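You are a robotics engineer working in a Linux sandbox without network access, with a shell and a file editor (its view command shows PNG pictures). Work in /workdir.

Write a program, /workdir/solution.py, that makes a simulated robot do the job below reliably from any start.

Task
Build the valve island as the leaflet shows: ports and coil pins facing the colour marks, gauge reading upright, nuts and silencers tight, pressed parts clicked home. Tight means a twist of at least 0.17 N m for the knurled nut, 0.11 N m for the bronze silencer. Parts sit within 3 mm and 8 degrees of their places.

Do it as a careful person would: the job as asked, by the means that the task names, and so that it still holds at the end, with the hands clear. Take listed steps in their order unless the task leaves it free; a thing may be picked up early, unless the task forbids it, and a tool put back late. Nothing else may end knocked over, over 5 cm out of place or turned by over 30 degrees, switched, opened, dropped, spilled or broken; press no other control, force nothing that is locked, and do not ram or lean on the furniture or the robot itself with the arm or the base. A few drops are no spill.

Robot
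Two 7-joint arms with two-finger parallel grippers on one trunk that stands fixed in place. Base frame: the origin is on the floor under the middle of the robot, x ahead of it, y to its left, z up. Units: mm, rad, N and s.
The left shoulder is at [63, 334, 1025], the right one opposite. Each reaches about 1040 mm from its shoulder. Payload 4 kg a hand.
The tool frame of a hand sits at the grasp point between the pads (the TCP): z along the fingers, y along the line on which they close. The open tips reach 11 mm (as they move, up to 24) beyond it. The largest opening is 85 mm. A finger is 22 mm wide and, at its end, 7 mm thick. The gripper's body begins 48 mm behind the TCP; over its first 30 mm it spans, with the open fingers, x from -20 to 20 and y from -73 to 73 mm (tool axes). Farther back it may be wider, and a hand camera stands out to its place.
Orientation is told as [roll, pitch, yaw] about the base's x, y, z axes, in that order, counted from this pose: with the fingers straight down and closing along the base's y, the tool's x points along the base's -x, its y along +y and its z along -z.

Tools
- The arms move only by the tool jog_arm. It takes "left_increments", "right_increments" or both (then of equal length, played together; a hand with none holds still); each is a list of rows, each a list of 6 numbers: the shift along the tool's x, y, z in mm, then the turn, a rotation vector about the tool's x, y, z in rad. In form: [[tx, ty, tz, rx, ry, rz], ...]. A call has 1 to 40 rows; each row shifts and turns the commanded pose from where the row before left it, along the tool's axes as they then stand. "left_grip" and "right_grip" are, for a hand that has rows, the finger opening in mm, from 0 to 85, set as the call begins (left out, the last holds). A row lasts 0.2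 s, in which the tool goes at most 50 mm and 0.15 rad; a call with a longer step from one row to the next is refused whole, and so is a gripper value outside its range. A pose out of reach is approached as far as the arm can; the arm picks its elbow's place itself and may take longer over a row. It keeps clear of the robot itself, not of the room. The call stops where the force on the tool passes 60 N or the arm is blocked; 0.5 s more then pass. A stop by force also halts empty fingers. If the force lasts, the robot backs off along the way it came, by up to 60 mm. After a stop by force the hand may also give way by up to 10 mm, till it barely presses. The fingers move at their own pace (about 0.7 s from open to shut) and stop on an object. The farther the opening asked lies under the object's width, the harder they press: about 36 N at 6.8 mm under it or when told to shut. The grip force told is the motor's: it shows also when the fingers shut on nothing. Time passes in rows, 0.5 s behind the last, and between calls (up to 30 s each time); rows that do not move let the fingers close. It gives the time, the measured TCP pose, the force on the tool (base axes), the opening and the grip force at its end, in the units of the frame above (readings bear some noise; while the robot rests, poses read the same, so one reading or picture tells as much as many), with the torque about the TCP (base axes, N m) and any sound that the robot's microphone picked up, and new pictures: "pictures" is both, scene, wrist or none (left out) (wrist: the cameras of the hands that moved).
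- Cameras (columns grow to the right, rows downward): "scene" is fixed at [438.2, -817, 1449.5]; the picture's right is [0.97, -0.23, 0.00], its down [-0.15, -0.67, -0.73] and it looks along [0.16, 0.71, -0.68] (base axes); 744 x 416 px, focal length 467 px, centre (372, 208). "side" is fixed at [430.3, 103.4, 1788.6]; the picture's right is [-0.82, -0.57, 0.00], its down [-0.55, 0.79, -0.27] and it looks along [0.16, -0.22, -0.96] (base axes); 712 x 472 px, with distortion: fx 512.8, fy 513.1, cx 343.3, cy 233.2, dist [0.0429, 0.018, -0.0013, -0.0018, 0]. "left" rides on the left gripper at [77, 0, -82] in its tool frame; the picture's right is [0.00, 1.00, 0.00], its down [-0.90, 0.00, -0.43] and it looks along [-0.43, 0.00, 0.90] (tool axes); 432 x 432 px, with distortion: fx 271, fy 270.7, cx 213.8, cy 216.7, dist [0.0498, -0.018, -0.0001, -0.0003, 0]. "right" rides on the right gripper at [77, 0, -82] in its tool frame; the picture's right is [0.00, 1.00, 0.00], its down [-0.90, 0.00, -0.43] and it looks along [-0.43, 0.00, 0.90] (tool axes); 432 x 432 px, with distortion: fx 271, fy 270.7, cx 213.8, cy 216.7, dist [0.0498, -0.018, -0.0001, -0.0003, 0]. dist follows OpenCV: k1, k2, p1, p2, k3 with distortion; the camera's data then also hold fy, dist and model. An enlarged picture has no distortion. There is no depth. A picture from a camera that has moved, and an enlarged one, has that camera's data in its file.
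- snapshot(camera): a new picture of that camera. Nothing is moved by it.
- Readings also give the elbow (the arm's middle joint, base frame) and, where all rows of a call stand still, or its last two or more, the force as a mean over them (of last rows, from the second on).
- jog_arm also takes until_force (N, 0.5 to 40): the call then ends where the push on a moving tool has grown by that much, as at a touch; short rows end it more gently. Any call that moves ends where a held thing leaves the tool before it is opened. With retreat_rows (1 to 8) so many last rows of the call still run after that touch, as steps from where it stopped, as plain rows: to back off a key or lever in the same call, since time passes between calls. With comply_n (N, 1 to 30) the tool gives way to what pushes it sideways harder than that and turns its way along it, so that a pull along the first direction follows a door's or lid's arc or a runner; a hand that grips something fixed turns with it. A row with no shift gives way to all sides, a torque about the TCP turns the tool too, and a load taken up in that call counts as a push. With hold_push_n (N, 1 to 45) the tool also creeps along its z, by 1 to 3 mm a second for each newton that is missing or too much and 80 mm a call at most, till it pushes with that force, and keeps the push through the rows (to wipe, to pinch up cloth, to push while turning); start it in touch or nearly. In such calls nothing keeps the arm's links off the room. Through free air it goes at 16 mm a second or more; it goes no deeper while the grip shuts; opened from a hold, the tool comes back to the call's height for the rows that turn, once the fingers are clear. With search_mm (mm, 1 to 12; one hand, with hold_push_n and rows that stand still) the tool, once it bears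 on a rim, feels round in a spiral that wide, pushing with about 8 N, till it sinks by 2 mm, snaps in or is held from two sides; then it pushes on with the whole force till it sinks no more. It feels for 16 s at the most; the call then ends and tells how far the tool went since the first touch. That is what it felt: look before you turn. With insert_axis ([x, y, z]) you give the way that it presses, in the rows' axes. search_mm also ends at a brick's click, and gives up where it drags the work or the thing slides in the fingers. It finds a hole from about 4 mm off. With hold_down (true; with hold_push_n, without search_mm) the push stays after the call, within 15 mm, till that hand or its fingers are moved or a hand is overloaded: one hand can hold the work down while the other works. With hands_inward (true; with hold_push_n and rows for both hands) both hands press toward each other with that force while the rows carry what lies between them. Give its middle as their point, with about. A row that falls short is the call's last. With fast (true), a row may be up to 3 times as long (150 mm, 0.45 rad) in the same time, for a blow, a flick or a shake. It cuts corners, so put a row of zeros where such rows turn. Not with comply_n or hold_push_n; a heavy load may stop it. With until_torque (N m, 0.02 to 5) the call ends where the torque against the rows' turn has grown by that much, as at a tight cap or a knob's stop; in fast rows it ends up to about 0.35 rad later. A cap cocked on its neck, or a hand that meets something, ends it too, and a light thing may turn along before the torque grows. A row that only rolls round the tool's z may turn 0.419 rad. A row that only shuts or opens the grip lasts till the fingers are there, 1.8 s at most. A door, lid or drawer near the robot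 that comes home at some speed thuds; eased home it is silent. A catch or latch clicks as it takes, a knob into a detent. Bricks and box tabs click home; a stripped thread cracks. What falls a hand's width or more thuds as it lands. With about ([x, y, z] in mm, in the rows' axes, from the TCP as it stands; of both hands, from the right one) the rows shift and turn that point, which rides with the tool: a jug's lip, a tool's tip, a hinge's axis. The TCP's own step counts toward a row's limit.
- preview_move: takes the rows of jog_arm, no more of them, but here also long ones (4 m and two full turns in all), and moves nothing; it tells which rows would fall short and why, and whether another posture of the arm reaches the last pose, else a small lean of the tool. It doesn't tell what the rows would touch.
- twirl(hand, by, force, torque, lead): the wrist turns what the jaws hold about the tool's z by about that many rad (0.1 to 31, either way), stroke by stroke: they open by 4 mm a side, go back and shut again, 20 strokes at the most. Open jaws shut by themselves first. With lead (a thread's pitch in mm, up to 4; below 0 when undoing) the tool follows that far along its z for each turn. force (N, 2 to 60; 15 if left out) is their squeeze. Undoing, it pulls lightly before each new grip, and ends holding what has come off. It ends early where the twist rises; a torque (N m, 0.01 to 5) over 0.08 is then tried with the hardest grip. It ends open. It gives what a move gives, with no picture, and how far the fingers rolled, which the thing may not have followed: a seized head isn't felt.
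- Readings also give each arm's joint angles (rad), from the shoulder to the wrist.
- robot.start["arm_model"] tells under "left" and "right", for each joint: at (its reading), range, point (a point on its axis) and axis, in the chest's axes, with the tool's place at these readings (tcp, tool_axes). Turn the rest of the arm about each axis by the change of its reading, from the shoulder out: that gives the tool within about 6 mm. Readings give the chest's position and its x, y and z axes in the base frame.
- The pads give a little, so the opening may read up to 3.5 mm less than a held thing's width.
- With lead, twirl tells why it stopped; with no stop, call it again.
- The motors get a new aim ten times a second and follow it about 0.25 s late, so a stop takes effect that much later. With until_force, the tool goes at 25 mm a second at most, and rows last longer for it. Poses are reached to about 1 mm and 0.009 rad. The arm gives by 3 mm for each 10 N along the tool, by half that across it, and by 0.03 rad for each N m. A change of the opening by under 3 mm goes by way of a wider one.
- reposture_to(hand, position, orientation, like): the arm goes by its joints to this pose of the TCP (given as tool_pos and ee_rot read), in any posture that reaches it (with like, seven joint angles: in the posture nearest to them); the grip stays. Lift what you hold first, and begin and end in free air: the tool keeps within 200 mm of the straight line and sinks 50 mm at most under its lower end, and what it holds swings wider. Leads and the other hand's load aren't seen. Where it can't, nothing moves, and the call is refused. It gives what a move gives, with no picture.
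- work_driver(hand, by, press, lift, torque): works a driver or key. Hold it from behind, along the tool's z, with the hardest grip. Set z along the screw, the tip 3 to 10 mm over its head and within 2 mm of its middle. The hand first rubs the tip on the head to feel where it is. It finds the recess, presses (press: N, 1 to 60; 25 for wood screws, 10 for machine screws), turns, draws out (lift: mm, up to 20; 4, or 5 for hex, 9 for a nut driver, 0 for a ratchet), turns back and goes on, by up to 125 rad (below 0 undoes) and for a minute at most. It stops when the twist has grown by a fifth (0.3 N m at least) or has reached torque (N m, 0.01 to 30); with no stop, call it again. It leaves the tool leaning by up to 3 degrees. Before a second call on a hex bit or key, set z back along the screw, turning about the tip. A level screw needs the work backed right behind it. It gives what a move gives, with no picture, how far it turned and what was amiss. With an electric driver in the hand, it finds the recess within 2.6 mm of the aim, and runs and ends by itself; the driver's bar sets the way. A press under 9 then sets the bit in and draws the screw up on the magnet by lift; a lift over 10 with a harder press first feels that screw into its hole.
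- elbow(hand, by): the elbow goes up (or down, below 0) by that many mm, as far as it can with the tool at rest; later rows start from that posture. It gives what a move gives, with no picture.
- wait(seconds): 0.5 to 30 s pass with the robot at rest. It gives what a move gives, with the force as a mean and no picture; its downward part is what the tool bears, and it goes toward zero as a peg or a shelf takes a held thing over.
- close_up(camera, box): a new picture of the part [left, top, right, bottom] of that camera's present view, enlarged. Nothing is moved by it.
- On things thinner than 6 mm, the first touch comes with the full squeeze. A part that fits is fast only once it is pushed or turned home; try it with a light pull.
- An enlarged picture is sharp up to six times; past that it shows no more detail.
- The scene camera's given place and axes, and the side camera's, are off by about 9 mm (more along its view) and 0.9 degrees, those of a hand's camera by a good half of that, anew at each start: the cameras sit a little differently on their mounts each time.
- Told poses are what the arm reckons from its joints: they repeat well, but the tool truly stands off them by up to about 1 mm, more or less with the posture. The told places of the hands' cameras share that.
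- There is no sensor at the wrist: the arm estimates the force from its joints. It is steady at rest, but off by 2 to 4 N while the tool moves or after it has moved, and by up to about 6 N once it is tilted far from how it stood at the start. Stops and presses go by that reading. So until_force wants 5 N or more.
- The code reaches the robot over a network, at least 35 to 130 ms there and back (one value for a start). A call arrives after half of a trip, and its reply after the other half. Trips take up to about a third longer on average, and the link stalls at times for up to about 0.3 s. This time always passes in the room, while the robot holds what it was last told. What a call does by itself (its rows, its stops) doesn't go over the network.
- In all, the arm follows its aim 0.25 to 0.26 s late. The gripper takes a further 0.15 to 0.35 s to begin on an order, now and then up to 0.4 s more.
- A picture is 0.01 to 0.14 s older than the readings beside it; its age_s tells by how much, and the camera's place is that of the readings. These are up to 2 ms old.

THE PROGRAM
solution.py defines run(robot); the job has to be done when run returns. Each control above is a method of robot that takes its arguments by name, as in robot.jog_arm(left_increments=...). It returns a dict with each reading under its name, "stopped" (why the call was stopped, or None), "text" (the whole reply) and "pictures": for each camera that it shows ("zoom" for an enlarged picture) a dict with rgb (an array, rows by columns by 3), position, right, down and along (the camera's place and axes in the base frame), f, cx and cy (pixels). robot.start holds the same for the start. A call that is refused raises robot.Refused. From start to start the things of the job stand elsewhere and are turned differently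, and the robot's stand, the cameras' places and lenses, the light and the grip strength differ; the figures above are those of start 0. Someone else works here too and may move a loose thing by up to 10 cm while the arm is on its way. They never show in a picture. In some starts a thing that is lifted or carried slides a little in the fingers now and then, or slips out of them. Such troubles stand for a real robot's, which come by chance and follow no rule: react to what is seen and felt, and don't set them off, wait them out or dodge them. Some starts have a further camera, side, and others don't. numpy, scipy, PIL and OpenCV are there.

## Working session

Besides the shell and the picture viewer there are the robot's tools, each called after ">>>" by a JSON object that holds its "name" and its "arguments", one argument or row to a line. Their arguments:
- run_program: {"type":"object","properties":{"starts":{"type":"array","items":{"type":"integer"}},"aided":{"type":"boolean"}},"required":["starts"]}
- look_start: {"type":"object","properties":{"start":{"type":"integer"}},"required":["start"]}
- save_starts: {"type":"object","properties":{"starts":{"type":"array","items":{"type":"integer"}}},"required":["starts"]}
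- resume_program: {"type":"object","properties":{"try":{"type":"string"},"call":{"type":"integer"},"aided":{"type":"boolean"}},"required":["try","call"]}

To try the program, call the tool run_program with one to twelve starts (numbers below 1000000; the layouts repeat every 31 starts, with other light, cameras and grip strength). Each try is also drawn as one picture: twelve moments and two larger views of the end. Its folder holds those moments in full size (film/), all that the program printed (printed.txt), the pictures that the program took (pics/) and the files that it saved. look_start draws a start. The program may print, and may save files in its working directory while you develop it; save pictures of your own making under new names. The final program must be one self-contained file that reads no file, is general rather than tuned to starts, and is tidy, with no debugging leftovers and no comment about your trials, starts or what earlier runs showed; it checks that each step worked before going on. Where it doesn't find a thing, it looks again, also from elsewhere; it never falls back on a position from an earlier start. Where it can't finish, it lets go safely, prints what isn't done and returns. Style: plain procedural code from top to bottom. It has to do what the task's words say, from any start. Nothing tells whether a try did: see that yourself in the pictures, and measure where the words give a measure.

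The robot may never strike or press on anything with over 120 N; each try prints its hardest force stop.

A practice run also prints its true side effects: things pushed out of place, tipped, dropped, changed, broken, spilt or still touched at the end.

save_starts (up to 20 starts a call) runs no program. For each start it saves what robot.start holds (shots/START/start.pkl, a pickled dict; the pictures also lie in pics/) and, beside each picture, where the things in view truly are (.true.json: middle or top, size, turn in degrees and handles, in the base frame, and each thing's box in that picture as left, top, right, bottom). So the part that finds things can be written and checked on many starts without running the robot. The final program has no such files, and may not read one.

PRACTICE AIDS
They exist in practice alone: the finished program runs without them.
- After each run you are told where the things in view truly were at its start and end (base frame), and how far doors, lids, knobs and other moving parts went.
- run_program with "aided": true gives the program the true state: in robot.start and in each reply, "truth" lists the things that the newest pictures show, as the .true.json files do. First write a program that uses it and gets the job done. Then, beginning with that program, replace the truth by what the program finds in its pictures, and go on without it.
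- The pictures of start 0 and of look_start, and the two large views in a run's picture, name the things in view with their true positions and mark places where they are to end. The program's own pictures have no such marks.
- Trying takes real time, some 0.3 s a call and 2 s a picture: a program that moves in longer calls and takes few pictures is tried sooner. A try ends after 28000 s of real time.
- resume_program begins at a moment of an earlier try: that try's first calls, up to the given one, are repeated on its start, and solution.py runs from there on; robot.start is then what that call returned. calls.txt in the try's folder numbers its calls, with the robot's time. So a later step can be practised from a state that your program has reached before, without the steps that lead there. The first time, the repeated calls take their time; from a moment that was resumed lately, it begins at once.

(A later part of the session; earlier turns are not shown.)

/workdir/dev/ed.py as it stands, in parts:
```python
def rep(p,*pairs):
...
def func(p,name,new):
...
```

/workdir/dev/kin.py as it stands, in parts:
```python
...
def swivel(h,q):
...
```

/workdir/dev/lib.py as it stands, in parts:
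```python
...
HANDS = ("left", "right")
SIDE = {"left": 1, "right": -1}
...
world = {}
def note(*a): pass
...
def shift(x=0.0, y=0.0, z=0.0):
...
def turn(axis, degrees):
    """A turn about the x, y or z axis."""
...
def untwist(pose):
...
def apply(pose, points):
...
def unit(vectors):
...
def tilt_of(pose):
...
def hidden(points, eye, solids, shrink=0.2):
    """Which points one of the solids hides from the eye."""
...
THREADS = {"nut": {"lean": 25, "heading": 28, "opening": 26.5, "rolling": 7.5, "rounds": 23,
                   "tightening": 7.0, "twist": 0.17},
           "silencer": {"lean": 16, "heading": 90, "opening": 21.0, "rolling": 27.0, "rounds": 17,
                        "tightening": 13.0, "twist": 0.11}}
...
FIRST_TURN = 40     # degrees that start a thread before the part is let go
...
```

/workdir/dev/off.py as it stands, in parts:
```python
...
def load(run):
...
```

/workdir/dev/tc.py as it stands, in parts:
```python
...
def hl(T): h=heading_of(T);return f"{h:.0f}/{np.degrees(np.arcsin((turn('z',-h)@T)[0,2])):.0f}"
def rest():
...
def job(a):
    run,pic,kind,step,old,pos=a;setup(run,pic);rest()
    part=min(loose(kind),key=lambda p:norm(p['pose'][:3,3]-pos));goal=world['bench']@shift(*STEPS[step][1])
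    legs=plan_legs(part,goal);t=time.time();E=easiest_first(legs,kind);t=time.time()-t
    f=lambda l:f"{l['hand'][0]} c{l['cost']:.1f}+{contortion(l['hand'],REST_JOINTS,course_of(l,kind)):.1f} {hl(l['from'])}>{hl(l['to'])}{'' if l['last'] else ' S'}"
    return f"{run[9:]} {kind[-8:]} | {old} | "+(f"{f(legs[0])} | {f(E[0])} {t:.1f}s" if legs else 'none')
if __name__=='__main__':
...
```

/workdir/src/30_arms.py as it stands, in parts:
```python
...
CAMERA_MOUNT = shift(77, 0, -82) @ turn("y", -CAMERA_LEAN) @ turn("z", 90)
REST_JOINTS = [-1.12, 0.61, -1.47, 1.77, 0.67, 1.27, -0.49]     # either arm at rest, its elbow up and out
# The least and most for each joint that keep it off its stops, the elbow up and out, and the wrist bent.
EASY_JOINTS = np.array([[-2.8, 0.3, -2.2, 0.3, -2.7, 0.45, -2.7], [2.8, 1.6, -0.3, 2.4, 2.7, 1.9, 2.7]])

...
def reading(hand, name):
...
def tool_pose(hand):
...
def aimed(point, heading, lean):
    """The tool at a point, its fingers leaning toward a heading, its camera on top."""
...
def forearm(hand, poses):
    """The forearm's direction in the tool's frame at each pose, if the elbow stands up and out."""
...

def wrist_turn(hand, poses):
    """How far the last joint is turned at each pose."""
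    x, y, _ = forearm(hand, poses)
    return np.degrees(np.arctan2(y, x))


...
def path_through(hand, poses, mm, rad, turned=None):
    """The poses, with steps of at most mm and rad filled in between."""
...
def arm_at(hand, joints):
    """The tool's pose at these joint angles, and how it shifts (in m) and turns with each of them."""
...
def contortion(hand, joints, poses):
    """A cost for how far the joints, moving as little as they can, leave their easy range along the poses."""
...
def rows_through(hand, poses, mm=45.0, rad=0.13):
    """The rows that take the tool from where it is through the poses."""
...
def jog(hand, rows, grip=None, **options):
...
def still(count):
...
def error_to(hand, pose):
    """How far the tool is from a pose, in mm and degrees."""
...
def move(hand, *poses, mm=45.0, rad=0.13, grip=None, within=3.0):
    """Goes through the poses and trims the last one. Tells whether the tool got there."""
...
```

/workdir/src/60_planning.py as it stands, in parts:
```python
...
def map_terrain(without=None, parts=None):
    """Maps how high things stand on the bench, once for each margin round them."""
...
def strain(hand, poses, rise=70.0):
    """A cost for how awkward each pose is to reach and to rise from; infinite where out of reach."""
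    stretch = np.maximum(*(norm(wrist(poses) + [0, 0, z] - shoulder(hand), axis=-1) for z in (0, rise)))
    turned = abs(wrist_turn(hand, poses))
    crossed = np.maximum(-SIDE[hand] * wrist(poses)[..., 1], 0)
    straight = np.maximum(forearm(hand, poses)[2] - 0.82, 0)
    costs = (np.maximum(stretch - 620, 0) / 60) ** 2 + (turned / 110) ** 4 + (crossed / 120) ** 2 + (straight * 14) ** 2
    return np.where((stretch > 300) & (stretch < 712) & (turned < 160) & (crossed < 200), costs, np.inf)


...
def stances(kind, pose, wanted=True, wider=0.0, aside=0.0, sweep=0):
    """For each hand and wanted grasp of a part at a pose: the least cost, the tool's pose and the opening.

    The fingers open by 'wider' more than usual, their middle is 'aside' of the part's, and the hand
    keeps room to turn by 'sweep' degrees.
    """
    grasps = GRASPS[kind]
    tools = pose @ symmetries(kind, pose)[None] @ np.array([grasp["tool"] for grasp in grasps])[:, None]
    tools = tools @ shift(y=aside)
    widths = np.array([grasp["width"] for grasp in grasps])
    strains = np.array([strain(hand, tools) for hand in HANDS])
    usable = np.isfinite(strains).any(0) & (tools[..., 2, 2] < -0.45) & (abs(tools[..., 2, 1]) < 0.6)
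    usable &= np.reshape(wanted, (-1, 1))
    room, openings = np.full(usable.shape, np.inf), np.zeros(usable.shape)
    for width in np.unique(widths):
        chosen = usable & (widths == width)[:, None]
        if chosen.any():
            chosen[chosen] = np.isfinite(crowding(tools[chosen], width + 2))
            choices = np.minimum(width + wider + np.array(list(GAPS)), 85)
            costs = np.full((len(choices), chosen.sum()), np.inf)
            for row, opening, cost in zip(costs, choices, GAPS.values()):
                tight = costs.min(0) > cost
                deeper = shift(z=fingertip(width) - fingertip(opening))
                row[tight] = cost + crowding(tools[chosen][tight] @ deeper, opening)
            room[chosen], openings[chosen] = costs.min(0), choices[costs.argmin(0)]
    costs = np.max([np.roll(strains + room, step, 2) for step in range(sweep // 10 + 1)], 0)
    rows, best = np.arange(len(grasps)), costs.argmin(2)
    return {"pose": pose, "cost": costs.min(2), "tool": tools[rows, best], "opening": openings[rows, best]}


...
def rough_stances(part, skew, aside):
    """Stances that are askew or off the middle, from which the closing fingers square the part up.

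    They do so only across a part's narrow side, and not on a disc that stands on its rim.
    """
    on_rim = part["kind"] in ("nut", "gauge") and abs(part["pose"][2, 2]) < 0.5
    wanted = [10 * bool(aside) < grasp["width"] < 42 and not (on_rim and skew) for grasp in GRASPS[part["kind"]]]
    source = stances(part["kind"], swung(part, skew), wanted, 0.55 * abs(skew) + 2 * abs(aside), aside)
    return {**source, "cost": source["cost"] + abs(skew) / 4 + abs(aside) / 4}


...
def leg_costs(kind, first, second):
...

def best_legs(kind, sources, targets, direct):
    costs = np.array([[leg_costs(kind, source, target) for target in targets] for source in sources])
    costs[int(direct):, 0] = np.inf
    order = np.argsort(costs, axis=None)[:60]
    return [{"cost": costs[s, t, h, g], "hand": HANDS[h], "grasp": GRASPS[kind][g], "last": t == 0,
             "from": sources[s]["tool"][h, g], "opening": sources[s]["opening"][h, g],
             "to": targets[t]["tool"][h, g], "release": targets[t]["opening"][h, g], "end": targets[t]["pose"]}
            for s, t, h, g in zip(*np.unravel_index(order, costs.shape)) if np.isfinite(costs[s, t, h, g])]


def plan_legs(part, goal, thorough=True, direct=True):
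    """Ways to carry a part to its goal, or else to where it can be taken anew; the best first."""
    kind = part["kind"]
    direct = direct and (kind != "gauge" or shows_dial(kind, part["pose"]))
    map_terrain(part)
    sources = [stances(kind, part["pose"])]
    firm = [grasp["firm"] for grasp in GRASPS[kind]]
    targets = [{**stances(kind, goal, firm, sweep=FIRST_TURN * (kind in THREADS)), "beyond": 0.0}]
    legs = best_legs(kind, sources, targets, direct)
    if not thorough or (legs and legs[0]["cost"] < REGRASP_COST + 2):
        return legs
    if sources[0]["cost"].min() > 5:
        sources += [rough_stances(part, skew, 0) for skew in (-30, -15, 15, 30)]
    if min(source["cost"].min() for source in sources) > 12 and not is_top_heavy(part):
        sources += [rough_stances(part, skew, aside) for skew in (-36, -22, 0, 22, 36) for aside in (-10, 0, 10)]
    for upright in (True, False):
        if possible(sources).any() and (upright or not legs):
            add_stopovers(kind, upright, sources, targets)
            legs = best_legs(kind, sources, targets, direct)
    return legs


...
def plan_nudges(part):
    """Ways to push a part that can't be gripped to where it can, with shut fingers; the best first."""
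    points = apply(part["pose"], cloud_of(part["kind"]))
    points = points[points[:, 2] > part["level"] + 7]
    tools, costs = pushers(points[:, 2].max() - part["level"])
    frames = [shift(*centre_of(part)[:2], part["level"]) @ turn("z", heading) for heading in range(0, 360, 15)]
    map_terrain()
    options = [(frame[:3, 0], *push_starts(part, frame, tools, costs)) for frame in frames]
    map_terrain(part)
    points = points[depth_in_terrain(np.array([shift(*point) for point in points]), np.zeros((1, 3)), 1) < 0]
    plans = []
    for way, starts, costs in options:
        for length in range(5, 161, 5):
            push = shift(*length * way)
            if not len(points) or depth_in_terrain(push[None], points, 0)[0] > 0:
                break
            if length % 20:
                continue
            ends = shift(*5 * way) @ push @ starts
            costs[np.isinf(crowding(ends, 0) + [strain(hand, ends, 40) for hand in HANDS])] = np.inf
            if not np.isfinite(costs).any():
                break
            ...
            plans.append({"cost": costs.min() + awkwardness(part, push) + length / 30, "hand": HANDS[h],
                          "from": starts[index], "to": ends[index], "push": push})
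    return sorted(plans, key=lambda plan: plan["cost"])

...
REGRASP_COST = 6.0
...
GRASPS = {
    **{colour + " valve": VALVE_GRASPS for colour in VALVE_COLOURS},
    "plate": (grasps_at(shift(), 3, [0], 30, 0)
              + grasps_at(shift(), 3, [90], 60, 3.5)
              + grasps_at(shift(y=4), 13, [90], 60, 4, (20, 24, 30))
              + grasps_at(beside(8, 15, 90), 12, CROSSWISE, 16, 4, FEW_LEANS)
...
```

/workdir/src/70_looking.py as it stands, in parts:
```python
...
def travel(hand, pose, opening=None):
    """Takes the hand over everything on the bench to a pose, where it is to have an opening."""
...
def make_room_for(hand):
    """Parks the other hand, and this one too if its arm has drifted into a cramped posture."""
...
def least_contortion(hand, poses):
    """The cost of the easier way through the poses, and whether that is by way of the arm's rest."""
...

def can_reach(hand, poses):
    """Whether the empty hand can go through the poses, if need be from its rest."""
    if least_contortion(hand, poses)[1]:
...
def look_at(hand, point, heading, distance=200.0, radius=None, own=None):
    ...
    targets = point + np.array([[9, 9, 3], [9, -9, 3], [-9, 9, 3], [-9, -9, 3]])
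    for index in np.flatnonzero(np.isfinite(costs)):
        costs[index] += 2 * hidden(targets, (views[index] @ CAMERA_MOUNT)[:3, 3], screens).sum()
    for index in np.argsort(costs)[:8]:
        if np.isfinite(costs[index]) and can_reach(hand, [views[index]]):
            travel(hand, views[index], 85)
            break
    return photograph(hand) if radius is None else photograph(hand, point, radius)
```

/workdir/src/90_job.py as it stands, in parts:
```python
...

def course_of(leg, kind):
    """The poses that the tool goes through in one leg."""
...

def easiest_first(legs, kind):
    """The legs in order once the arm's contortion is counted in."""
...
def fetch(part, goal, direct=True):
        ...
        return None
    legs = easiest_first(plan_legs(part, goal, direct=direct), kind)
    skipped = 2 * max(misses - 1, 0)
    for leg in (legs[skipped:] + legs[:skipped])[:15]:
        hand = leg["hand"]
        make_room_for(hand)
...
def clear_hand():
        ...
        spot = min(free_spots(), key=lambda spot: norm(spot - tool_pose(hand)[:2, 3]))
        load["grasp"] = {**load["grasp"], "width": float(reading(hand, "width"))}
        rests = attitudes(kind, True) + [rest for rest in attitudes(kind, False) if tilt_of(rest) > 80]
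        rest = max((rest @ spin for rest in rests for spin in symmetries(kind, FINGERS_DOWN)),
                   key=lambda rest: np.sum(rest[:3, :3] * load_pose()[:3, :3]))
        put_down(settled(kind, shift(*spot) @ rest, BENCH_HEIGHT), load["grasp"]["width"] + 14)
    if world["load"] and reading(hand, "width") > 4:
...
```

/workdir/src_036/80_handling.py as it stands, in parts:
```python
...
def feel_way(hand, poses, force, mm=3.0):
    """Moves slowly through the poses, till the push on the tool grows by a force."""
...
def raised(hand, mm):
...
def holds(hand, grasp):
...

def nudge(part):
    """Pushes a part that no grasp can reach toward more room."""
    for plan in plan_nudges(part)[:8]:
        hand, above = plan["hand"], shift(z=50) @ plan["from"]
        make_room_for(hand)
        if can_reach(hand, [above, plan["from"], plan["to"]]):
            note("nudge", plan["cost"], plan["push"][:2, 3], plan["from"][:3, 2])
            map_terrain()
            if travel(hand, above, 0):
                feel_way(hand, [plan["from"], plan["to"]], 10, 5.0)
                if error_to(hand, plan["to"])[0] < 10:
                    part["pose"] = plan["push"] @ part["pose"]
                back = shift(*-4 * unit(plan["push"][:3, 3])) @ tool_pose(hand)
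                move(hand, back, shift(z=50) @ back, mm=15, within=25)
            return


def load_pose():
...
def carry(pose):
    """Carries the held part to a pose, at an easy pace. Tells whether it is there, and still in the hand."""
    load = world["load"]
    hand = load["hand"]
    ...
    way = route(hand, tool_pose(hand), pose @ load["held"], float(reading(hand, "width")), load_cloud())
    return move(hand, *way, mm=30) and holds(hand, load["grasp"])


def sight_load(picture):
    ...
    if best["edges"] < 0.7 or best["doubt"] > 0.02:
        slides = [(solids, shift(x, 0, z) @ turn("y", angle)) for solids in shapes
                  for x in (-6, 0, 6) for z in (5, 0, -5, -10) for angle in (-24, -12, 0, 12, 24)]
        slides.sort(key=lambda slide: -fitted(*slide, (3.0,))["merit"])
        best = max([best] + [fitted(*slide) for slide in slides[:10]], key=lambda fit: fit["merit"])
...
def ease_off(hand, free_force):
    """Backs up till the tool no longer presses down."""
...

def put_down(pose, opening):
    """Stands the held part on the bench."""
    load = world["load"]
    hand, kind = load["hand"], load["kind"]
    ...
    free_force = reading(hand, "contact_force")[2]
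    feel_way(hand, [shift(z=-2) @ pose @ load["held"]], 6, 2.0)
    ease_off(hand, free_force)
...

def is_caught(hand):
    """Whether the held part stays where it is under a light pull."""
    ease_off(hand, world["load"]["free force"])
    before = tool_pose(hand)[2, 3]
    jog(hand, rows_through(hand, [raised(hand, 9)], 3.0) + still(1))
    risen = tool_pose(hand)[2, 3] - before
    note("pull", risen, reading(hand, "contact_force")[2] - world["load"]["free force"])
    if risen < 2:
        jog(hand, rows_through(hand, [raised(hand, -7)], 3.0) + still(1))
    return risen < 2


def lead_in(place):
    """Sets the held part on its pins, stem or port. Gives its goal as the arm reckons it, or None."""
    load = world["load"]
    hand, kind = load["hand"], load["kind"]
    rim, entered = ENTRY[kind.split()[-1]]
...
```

```bash
cd /workdir && cat > /tmp/t.py <<'E'
import sys;sys.path.insert(0,'/workdir/dev')
from tc import *
from kin import swivel
rest()
def course(hand,joints,poses):
    c=[np.array(joints)]
    for aim in path_through(hand,[arm_at(hand,c[0])[0],*poses],30,.1,-SIDE[hand]*np.degrees(joints[6])):
        pose,rates=arm_at(hand,c[-1]);miss=np.r_[(aim[:3,3]-pose[:3,3])/1000,untwist(aim@inv(pose))[3:]]
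        c.append(c[-1]+rates.T@np.linalg.solve(rates@rates.T+4e-4*np.eye(6),miss))
    return np.array(c)
def t(hand,a,b,kind='silencer'):
    leg={'from':a,'to':b,'last':True,'end':shift(*apply(b,[0,0,20]))};P=course_of(leg,kind)
    c=course(hand,REST_JOINTS,P);sw=[swivel(hand,q) for q in c]
    print(hl(a),hl(b),round(contortion(hand,REST_JOINTS,P),1),c.min(0).round(1),c.max(0).round(1),round(min(sw)),round(max(sw)),strain(hand,np.array(P))[[1,-2,-1]].round(1))
for h in (0,20,30,40,60,80,100,120): t('right',aimed([560,-220,770],180,-40),aimed([630,-200,811],h,50))
print('036_29');t('left',aimed([545,204,772],120,-50),aimed([700,70,890],180,40),'coil');t('left',aimed([545,204,772],120,-50),aimed([700,70,890],0,40),'coil')
print('036_35191')
for h in (60,120,180,-120,-60,0): t('left',aimed([554,233,765],-80,50),aimed([540,220,770],h,-40),'coil')
E
python3 /tmp/t.py | sed 's/  */ /g'
```

```text
180/-40 -0/50 8.1 [-1.1 0.6 -1.7 1.7 0.7 1. -2.1] [-0. 1.7 -1. 2.3 2.5 2.2 1.1] 45 100 [0. 1.9 2.7]
180/-40 20/50 5.4 [-1.1 0.6 -1.8 1.8 0.7 1. -1.8] [-0.2 1.8 -1. 2.3 2.6 2.1 1.1] 45 104 [0. 1.3 2.4]
180/-40 30/50 3.2 [-1.1 0.6 -1.8 1.8 0.7 1. -1.7] [-0.3 1.8 -1. 2.3 2.6 2. 1.1] 45 105 [0. 1.1 2.2]
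180/-40 40/50 1.8 [-1.1 0.6 -1.8 1.8 0.7 1. -1.6] [-0.3 1.8 -1. 2.3 2.6 1.8 1.1] 45 102 [0. 4.1 1.9]
180/-40 60/50 0.0 [-1.1 0.6 -1.6 1.8 0.7 0.6 -1.3] [-0.3 1.6 -1. 2.3 2.5 1.3 1.1] 45 90 [0. 5.7 1.4]
180/-40 80/50 40.0 [-1.1 0.6 -1.6 1.5 0.7 -0.5 -0.5] [-0.3 1.6 -0.4 2.3 2.3 1.3 1.1] 18 88 [0. 0.6 3.6]
180/-40 100/50 3.6 [-1.1 0.6 -1.6 1.1 0.6 0.2 -0.5] [-0.3 1.6 -1. 2.3 2.3 1.3 1.5] 45 85 [0. 0.9 6.1]
180/-40 120/50 0.0 [-1.1 0.6 -1.6 0.7 0.5 0.7 -0.5] [-0.3 1.6 -1. 2.3 2.3 1.7 1.8] 45 81 [0. 2.8 0.6]
036_29
120/-50 180/40 40.0 [-3.4 0.6 -7.5 -5. -3.1 -0.1 -5.8] [ 2.2 2.7 -0.9 2.2 1.6 9.2 3.1] -124 106 [ 6. inf inf]
120/-50 -0/40 30.2 [-1.1 0.6 -1.5 1.5 0. -0.1 -1.8] [ 0.6 1.2 0.1 2.1 0.9 1.3 -0.5] -3 51 [6. 0.4 0.5]
036_35191
-80/50 60/-40 1.3 [-1.1 0.6 -1.6 1.3 0.3 0.9 -1.3] [-0.5 1.7 -0.9 1.8 1.1 1.3 0.9] 45 95 [1.3 0.2 0.1]
-80/50 120/-40 13.8 [-1.1 0.6 -1.6 1.7 -0.1 0. -1.8] [-0.7 1.7 -0.8 2.1 1.1 1.3 0.9] 38 95 [1.3 8.3 inf]
-80/50 180/-40 1.3 [-1.1 0.6 -1.6 1.7 0.7 0.9 -0.5] [-0.3 1.7 -1.1 2.3 2.3 1.3 1.1] 45 95 [1.3 0.1 0. ]
-80/50 -120/-40 1.3 [-1.1 0.6 -1.6 1.7 0.7 0.9 -0.5] [ 0.1 1.7 -1. 1.9 1.5 1.6 0.9] 45 95 [1.3 0. 0. ]
-80/50 -60/-40 1.6 [-1.1 0.6 -1.6 1. 0.7 0.9 -0.5] [ 0.1 1.7 -0.9 1.8 1.1 2. 0.9] 45 95 [1.3 0.3 0.2]
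-80/50 0/-40 1.9 [-1.1 0.6 -1.6 0.7 0.6 0.9 -0.5] [-0.1 1.7 -0.9 1.8 1.1 2. 0.9] 45 95 [1.3 1.6 1.4]
```

```bash
cd /workdir && python3 - <<'E'
import sys,re;sys.path.insert(0,'dev')
from ed import *
old=open('src_036/30_arms.py').read()
func('src/30_arms.py','forearm','')
func('src/30_arms.py','wrist_turn',re.search(r'^def wrist_turn\(.*?(?=\n\n\n)',old,re.S|re.M)[0])
rep('src/30_arms.py','[2.8, 1.6, -0.3, 2.4, 2.7, 1.9, 2.7]','[2.8, 1.6, -0.3, 2.35, 2.7, 1.8, 2.7]')
rep('src/60_planning.py','''    straight = np.maximum(forearm(hand, poses)[2] - 0.82, 0)
''','',' + (straight * 14) ** 2','',
'''    rows, best = np.arange(len(grasps)), costs.argmin(2)
    return {"pose": pose, "cost": costs.min(2), "tool": tools[rows, best], "opening": openings[rows, best]}
''','''    return best_turns(pose, costs, tools, openings)


def best_turns(pose, costs, tools, openings):
    rows, best = np.arange(len(tools)), costs.argmin(2)
    return {"pose": pose, "cost": costs.min(2), "tool": tools[rows, best], "opening": openings[rows, best],
            "turns": (costs, tools, openings)}


def all_round(stance):
    """The stances on a round part, apart for each stretch of the way round it."""
    costs, tools, openings = stance["turns"]
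    return [{**stance, **best_turns(stance["pose"], costs[:, :, i:i + 2], tools[:, i:i + 2], openings[:, i:i + 2])}
            for i in range(0, costs.shape[2], 2)]
''')
func('src/60_planning.py','best_legs','''
def best_legs(kind, sources, targets, direct):
    """The cheapest ways from a source to a target, each with the course that the tool takes."""
    costs = np.array([[leg_costs(kind, source, target) for target in targets] for source in sources])
    last = np.array([target["beyond"] == 0 for target in targets])
    costs[np.outer([not direct or "rough" in source for source in sources], last)] = np.inf
    order = np.argsort(costs, axis=None)[:min(np.isfinite(costs).sum(), 200)]
    legs = []
    for s, t, h, g in zip(*np.unravel_index(order, costs.shape)):
        start, end, pose = sources[s]["tool"][h, g], targets[t]["tool"][h, g], targets[t]["pose"]
        started = pose @ turn("z", -FIRST_TURN * (last[t] and kind in THREADS)) @ inv(pose) @ end
        legs.append({"cost": costs[s, t, h, g], "hand": HANDS[h], "grasp": GRASPS[kind][g], "last": last[t],
                     "from": start, "opening": sources[s]["opening"][h, g],
                     "to": end, "release": targets[t]["opening"][h, g], "end": pose,
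                     "course": [shift(z=70) @ start, start, shift(z=70) @ start, shift(z=60) @ end, end, started]})
    return legs
''')
rep('src/60_planning.py','''abs(skew) / 4 + abs(aside) / 4}''','''abs(skew) / 4 + abs(aside) / 4, "rough": True}''',
'''    legs = best_legs(kind, sources, targets, direct)
    if not thorough or (legs and legs[0]["cost"] < REGRASP_COST + 2):
        return legs
    if sources[0]["cost"].min() > 5:
''','''    if tilt_of(part["pose"]) > 20:
        sources, targets = all_round(sources[0]) if tilt_of(part["pose"]) > 160 else sources, all_round(targets[0])
    legs = best_legs(kind, sources, targets, direct)
    if not thorough or (legs and legs[0]["cost"] < REGRASP_COST + 2):
        return legs
    if min(source["cost"].min() for source in sources) > 5:
''','''                          "from": starts[index], "to": ends[index], "push": push})
''','''                          "course": [shift(z=50) @ starts[index], starts[index], ends[index]], "push": push})
''')
func('src/90_job.py','course_of','');func('src/90_job.py','easiest_first','')
rep('src/90_job.py','''    legs = easiest_first(plan_legs(part, goal, direct=direct), kind)
    skipped = 2 * max(misses - 1, 0)
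''','''    skipped = 2 * max(misses - 1, 0)
    legs = easiest(plan_legs(part, goal, direct=direct), 15 + skipped)
''','course_of(leg, kind)','leg["course"]')
rep('src/70_looking.py','''def can_reach(hand, poses):
''','''def easiest(plans, count):
    """The best few of some plans once the arm's contortion along their courses is counted in."""
    ranked = []
    for plan in sorted(plans, key=lambda plan: plan["cost"]):
        if sum(other["cost"] <= plan["cost"] for other in ranked) < count:
            ranked.append({**plan, "cost": plan["cost"] + least_contortion(plan["hand"], plan["course"])[0]})
    return sorted(ranked, key=lambda plan: plan["cost"])[:count]


def can_reach(hand, poses):
''','''    for index in np.flatnonzero(np.isfinite(costs)):
        costs[index] += 2 * hidden(targets, (views[index] @ CAMERA_MOUNT)[:3, 3], screens).sum()
    for index in np.argsort(costs)[:8]:
        if np.isfinite(costs[index]) and can_reach(hand, [views[index]]):
            travel(hand, views[index], 85)
            break
''','''    plans = [{"cost": cost + 2 * hidden(targets, (view @ CAMERA_MOUNT)[:3, 3], screens).sum(), "hand": hand,
              "course": [view]} for view, cost in zip(views, costs) if np.isfinite(cost)]
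    for plan in easiest(plans, 8):
        if can_reach(hand, plan["course"]):
            travel(hand, *plan["course"], 85)
            break
''')
func('src/80_handling.py','nudge','''
def nudge(part):
    """Pushes a part that no grasp can reach toward more room."""
    for plan in easiest(plan_nudges(part), 8):
        hand, (above, start, end) = plan["hand"], plan["course"]
        make_room_for(hand)
        if can_reach(hand, plan["course"]):
            note("nudge", plan["cost"], plan["push"][:2, 3], start[:3, 2])
            map_terrain()
            if travel(hand, above, 0):
                feel_way(hand, [start, end], 10, 5.0)
                if error_to(hand, end)[0] < 10:
                    part["pose"] = plan["push"] @ part["pose"]
                back = shift(*-4 * unit(plan["push"][:3, 3])) @ tool_pose(hand)
                move(hand, back, shift(z=50) @ back, mm=15, within=25)
            return
''')
rep('src/80_handling.py','''    """Carries the held part to a pose, at an easy pace. Tells whether it is there, and still in the hand."""
''','''    """Carries the held part to a pose, or back if the arm can't get there. Tells whether it is there and held."""
''','''    return move(hand, *way, mm=30) and holds(hand, load["grasp"])
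''','''    there = move(hand, *way, mm=30)
    if not there and reading(hand, "width") > 4:
        reached = np.argmin([sum(error_to(hand, stop)) for stop in way])
        move(hand, *way[reached::-1], mm=30)
    return there and holds(hand, load["grasp"])
''','''        slides = [(solids, shift(x, 0, z) @ turn("y", angle)) for solids in shapes
                  for x in (-6, 0, 6) for z in (5, 0, -5, -10) for angle in (-24, -12, 0, 12, 24)]
''','''        # It may have sagged, or have been pushed up by a touch.
        slides = [(solids, shift(x, 0, z) @ turn("y", angle)) for solids in shapes for x in (-6, 0, 6)
                  for z in [0, -5, -10] + [5] * ("free force" in load) for angle in (-24, -12, 0, 12, 24)]
''','''def put_down(pose, opening):
    """Stands the held part on the bench."""
''','''def put_down(pose, opening, farther=2.0):
    """Stands the held part on the bench, feeling for it down to some way under the pose."""
''','feel_way(hand, [shift(z=-2) @ pose @ load["held"]], 6, 2.0)','feel_way(hand, [shift(z=-farther) @ pose @ load["held"]], 6, 2.0)')
func('src/80_handling.py','is_caught','''
def is_caught(hand):
    """Whether the held part stays where it is under a pull that is too light to unseat a valve."""
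    free_force = world["load"]["free force"]
    ease_off(hand, free_force)
    before = tool_pose(hand)[2, 3]
    for _ in range(5):
        jog(hand, rows_through(hand, [raised(hand, 2)]) + still(1))
        note("pull", tool_pose(hand)[2, 3] - before, reading(hand, "contact_force")[2] - free_force)
        if tool_pose(hand)[2, 3] > before + 2:
            return False
        if reading(hand, "contact_force")[2] < free_force - 5:
            break
    jog(hand, rows_through(hand, [raised(hand, -6)], 3.0) + still(1))
    return True
''')
rep('src/90_job.py','''        load["grasp"] = {**load["grasp"], "width": float(reading(hand, "width"))}
''','''        # A part that has slid to another width may hang much lower.
        sag = 0 if holds(hand, load["grasp"]) else 60
        load["held"] = inv(shift(z=-sag) @ load_pose()) @ tool_pose(hand)
        load["grasp"] = {**load["grasp"], "width": float(reading(hand, "width"))}
''','load["grasp"]["width"] + 14)','load["grasp"]["width"] + 14, sag + 8)')
E
./mk.sh dev/none.py; sed -i 's/E=easiest_first(legs,kind)/E=easiest(legs,15)/; s/course_of(l,kind)/l["course"]/; s/Pool(6)/Pool(2)/; s/f"{f(legs\[0\])} | {f(E\[0\])}/f"{f(E[0])}/' dev/tc.py; sed -i "s/l\[\"course\"\]/l['course']/" dev/tc.py; OMP_NUM_THREADS=1 python3 dev/tc.py
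```

```text
101 silencer | r -180/-40>80/50 | r c4.7+0.1 -180/-40>50/50 3.2s
101 coupling | r 169/-40>50/50 | r c3.6+0.0 169/-40>50/50 2.2s
109 silencer | r -178/-29>110/60 | r c15.9+1.6 -178/-29>110/60 2.8s
110 coil | l 148/-40>-60/50 | l c19.8+0.5 148/-40>-90/50 S 4.4s
112 ue valve | l 16/-30>-60/60 | l c18.6+1.9 16/-30>-90/60 S 3.8s
112 coil | l -107/60>-30/-30 | l c27.6+0.1 -107/40>-150/-50 S 1.8s
112 coil | l -120/-40>-0/50 | l c7.8+0.0 -120/-40>-0/50 0.8s
112 silencer | r 180/-40>100/50 | r c5.2+0.3 180/-40>60/50 2.4s
112 gauge | r -66/-3>90/50 | r c9.8+0.0 -66/-3>90/50 S 1.7s
98 nut | l -100/50>60/-40 | l c14.3+0.0 -90/50>60/-40 S 3.5s
98 nut | l -121/-40>-40/50 | l c3.5+0.0 -121/-40>-40/50 1.2s
98 nut | l -180/-40>-40/50 | l c4.0+0.1 -180/-40>-20/50 1.3s
127 ue valve | l 0/-40>-0/50 | l c6.1+0.2 0/-40>-0/50 1.7s
131 coupling | r 30/50>50/50 | r c2.2+0.2 30/50>50/50 1.3s
134 silencer | r -142/-29>110/60 | r c18.3+4.9 -142/-29>110/60 S 0.7s
134 silencer | r 60/40>170/-50 | r c7.6+3.6 60/40>170/-50 7.7s
138 coupling | r 46/50>90/10 | r c16.9+0.5 46/50>30/0 S 0.7s
139 coupling | r 180/-18>-120/-50 | r c5.1+0.0 180/-18>150/-50 1.3s
145 silencer | r 176/-40>110/50 | r c5.1+0.3 176/-40>110/50 4.3s
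157 nut | r -103/-30>50/60 | r c13.9+0.0 17/30>150/-40 S 0.8s
157 nut | r -92/-30>100/60 | r c14.2+0.4 34/40>150/-40 S 1.0s
157 nut | l 118/-40>-50/50 | l c5.5+0.4 118/-50>-50/40 4.3s
163 silencer | r 60/-40>80/50 | r c7.4+0.6 60/-30>30/60 1.4s
163 coupling | r 169/-40>50/50 | r c3.7+0.0 169/-40>50/50 2.2s
165 nut | r 131/-39>90/50 | r c5.9+0.0 131/-39>50/50 1.8s
169 coupling | r 37/50>90/-40 | r c28.7+0.3 37/50>90/-40 S 0.3s
169 coupling | r 173/-29>70/60 | r c5.9+0.0 179/-39>50/50 2.0s
170 coupling | r 180/-18>-120/-50 | r c5.1+0.0 180/-18>150/-50 1.2s
174 coil | l 59/-40>-90/50 | l c18.1+0.2 59/-40>-90/50 S 6.5s
174 silencer | r 179/-40>100/50 | r c5.2+0.3 179/-40>60/50 2.4s
177 nut | l -90/50>60/-40 | l c14.0+0.0 -90/50>60/-40 S 3.6s
177 nut | l -120/-40>-50/50 | l c3.7+0.0 -120/-40>-50/50 1.9s
29 coil | l 110/-40>-30/50 | l c20.5+0.5 -70/50>-150/-40 S 2.9s
29 coil | l -71/60>-150/-30 | l c19.7+1.2 -71/50>-150/-40 S 3.2s
48279 nut | l -70/50>-120/-40 | l c14.6+0.0 -70/50>-120/-40 S 2.3s
48279 nut | l 61/-40>-30/50 | l c5.9+0.0 61/-50>-10/40 1.0s
654320 coupling | r -14/-40>70/50 | r c5.1+1.1 -14/-40>70/50 3.2s
```

```bash
cd /workdir && ls && wc -l src/*.py && cat mk.sh
```

```text
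__pycache__
dev
good_019_dev.py
mk.sh
pics
runs
shots
solution.py
solution_036.py
src
src_019
src_021
src_028
src_034
src_036
start0
t.py
    20 src/00_head.py
   102 src/10_geometry.py
   139 src/20_models.py
   180 src/30_arms.py
    64 src/40_pictures.py
    74 src/42_edges.py
    70 src/45_manifold.py
   294 src/50_finding.py
   422 src/60_planning.py
   182 src/70_looking.py
   430 src/80_handling.py
   177 src/90_job.py
  2154 total
#!/bin/bash
cd /workdir
python3 - "$@" <<'PY'
import sys,glob,re
src='\n\n\n'.join(open(f).read().strip('\n') for f in sorted(glob.glob('src/*.py')))+'\n'
open('dev/lib.py','w').write(src)
if len(sys.argv)>1:
    src+=''.join('\n\n'+open(f).read() for f in ['dev/hooks.py']+sys.argv[1:])
else:
    src=re.sub(r'^ +note\(.*\n','',src,flags=re.M).replace('def note(*a): pass\n\n\n','')
open('solution.py','w').write(src)
PY
python3 -m py_compile solution.py
```

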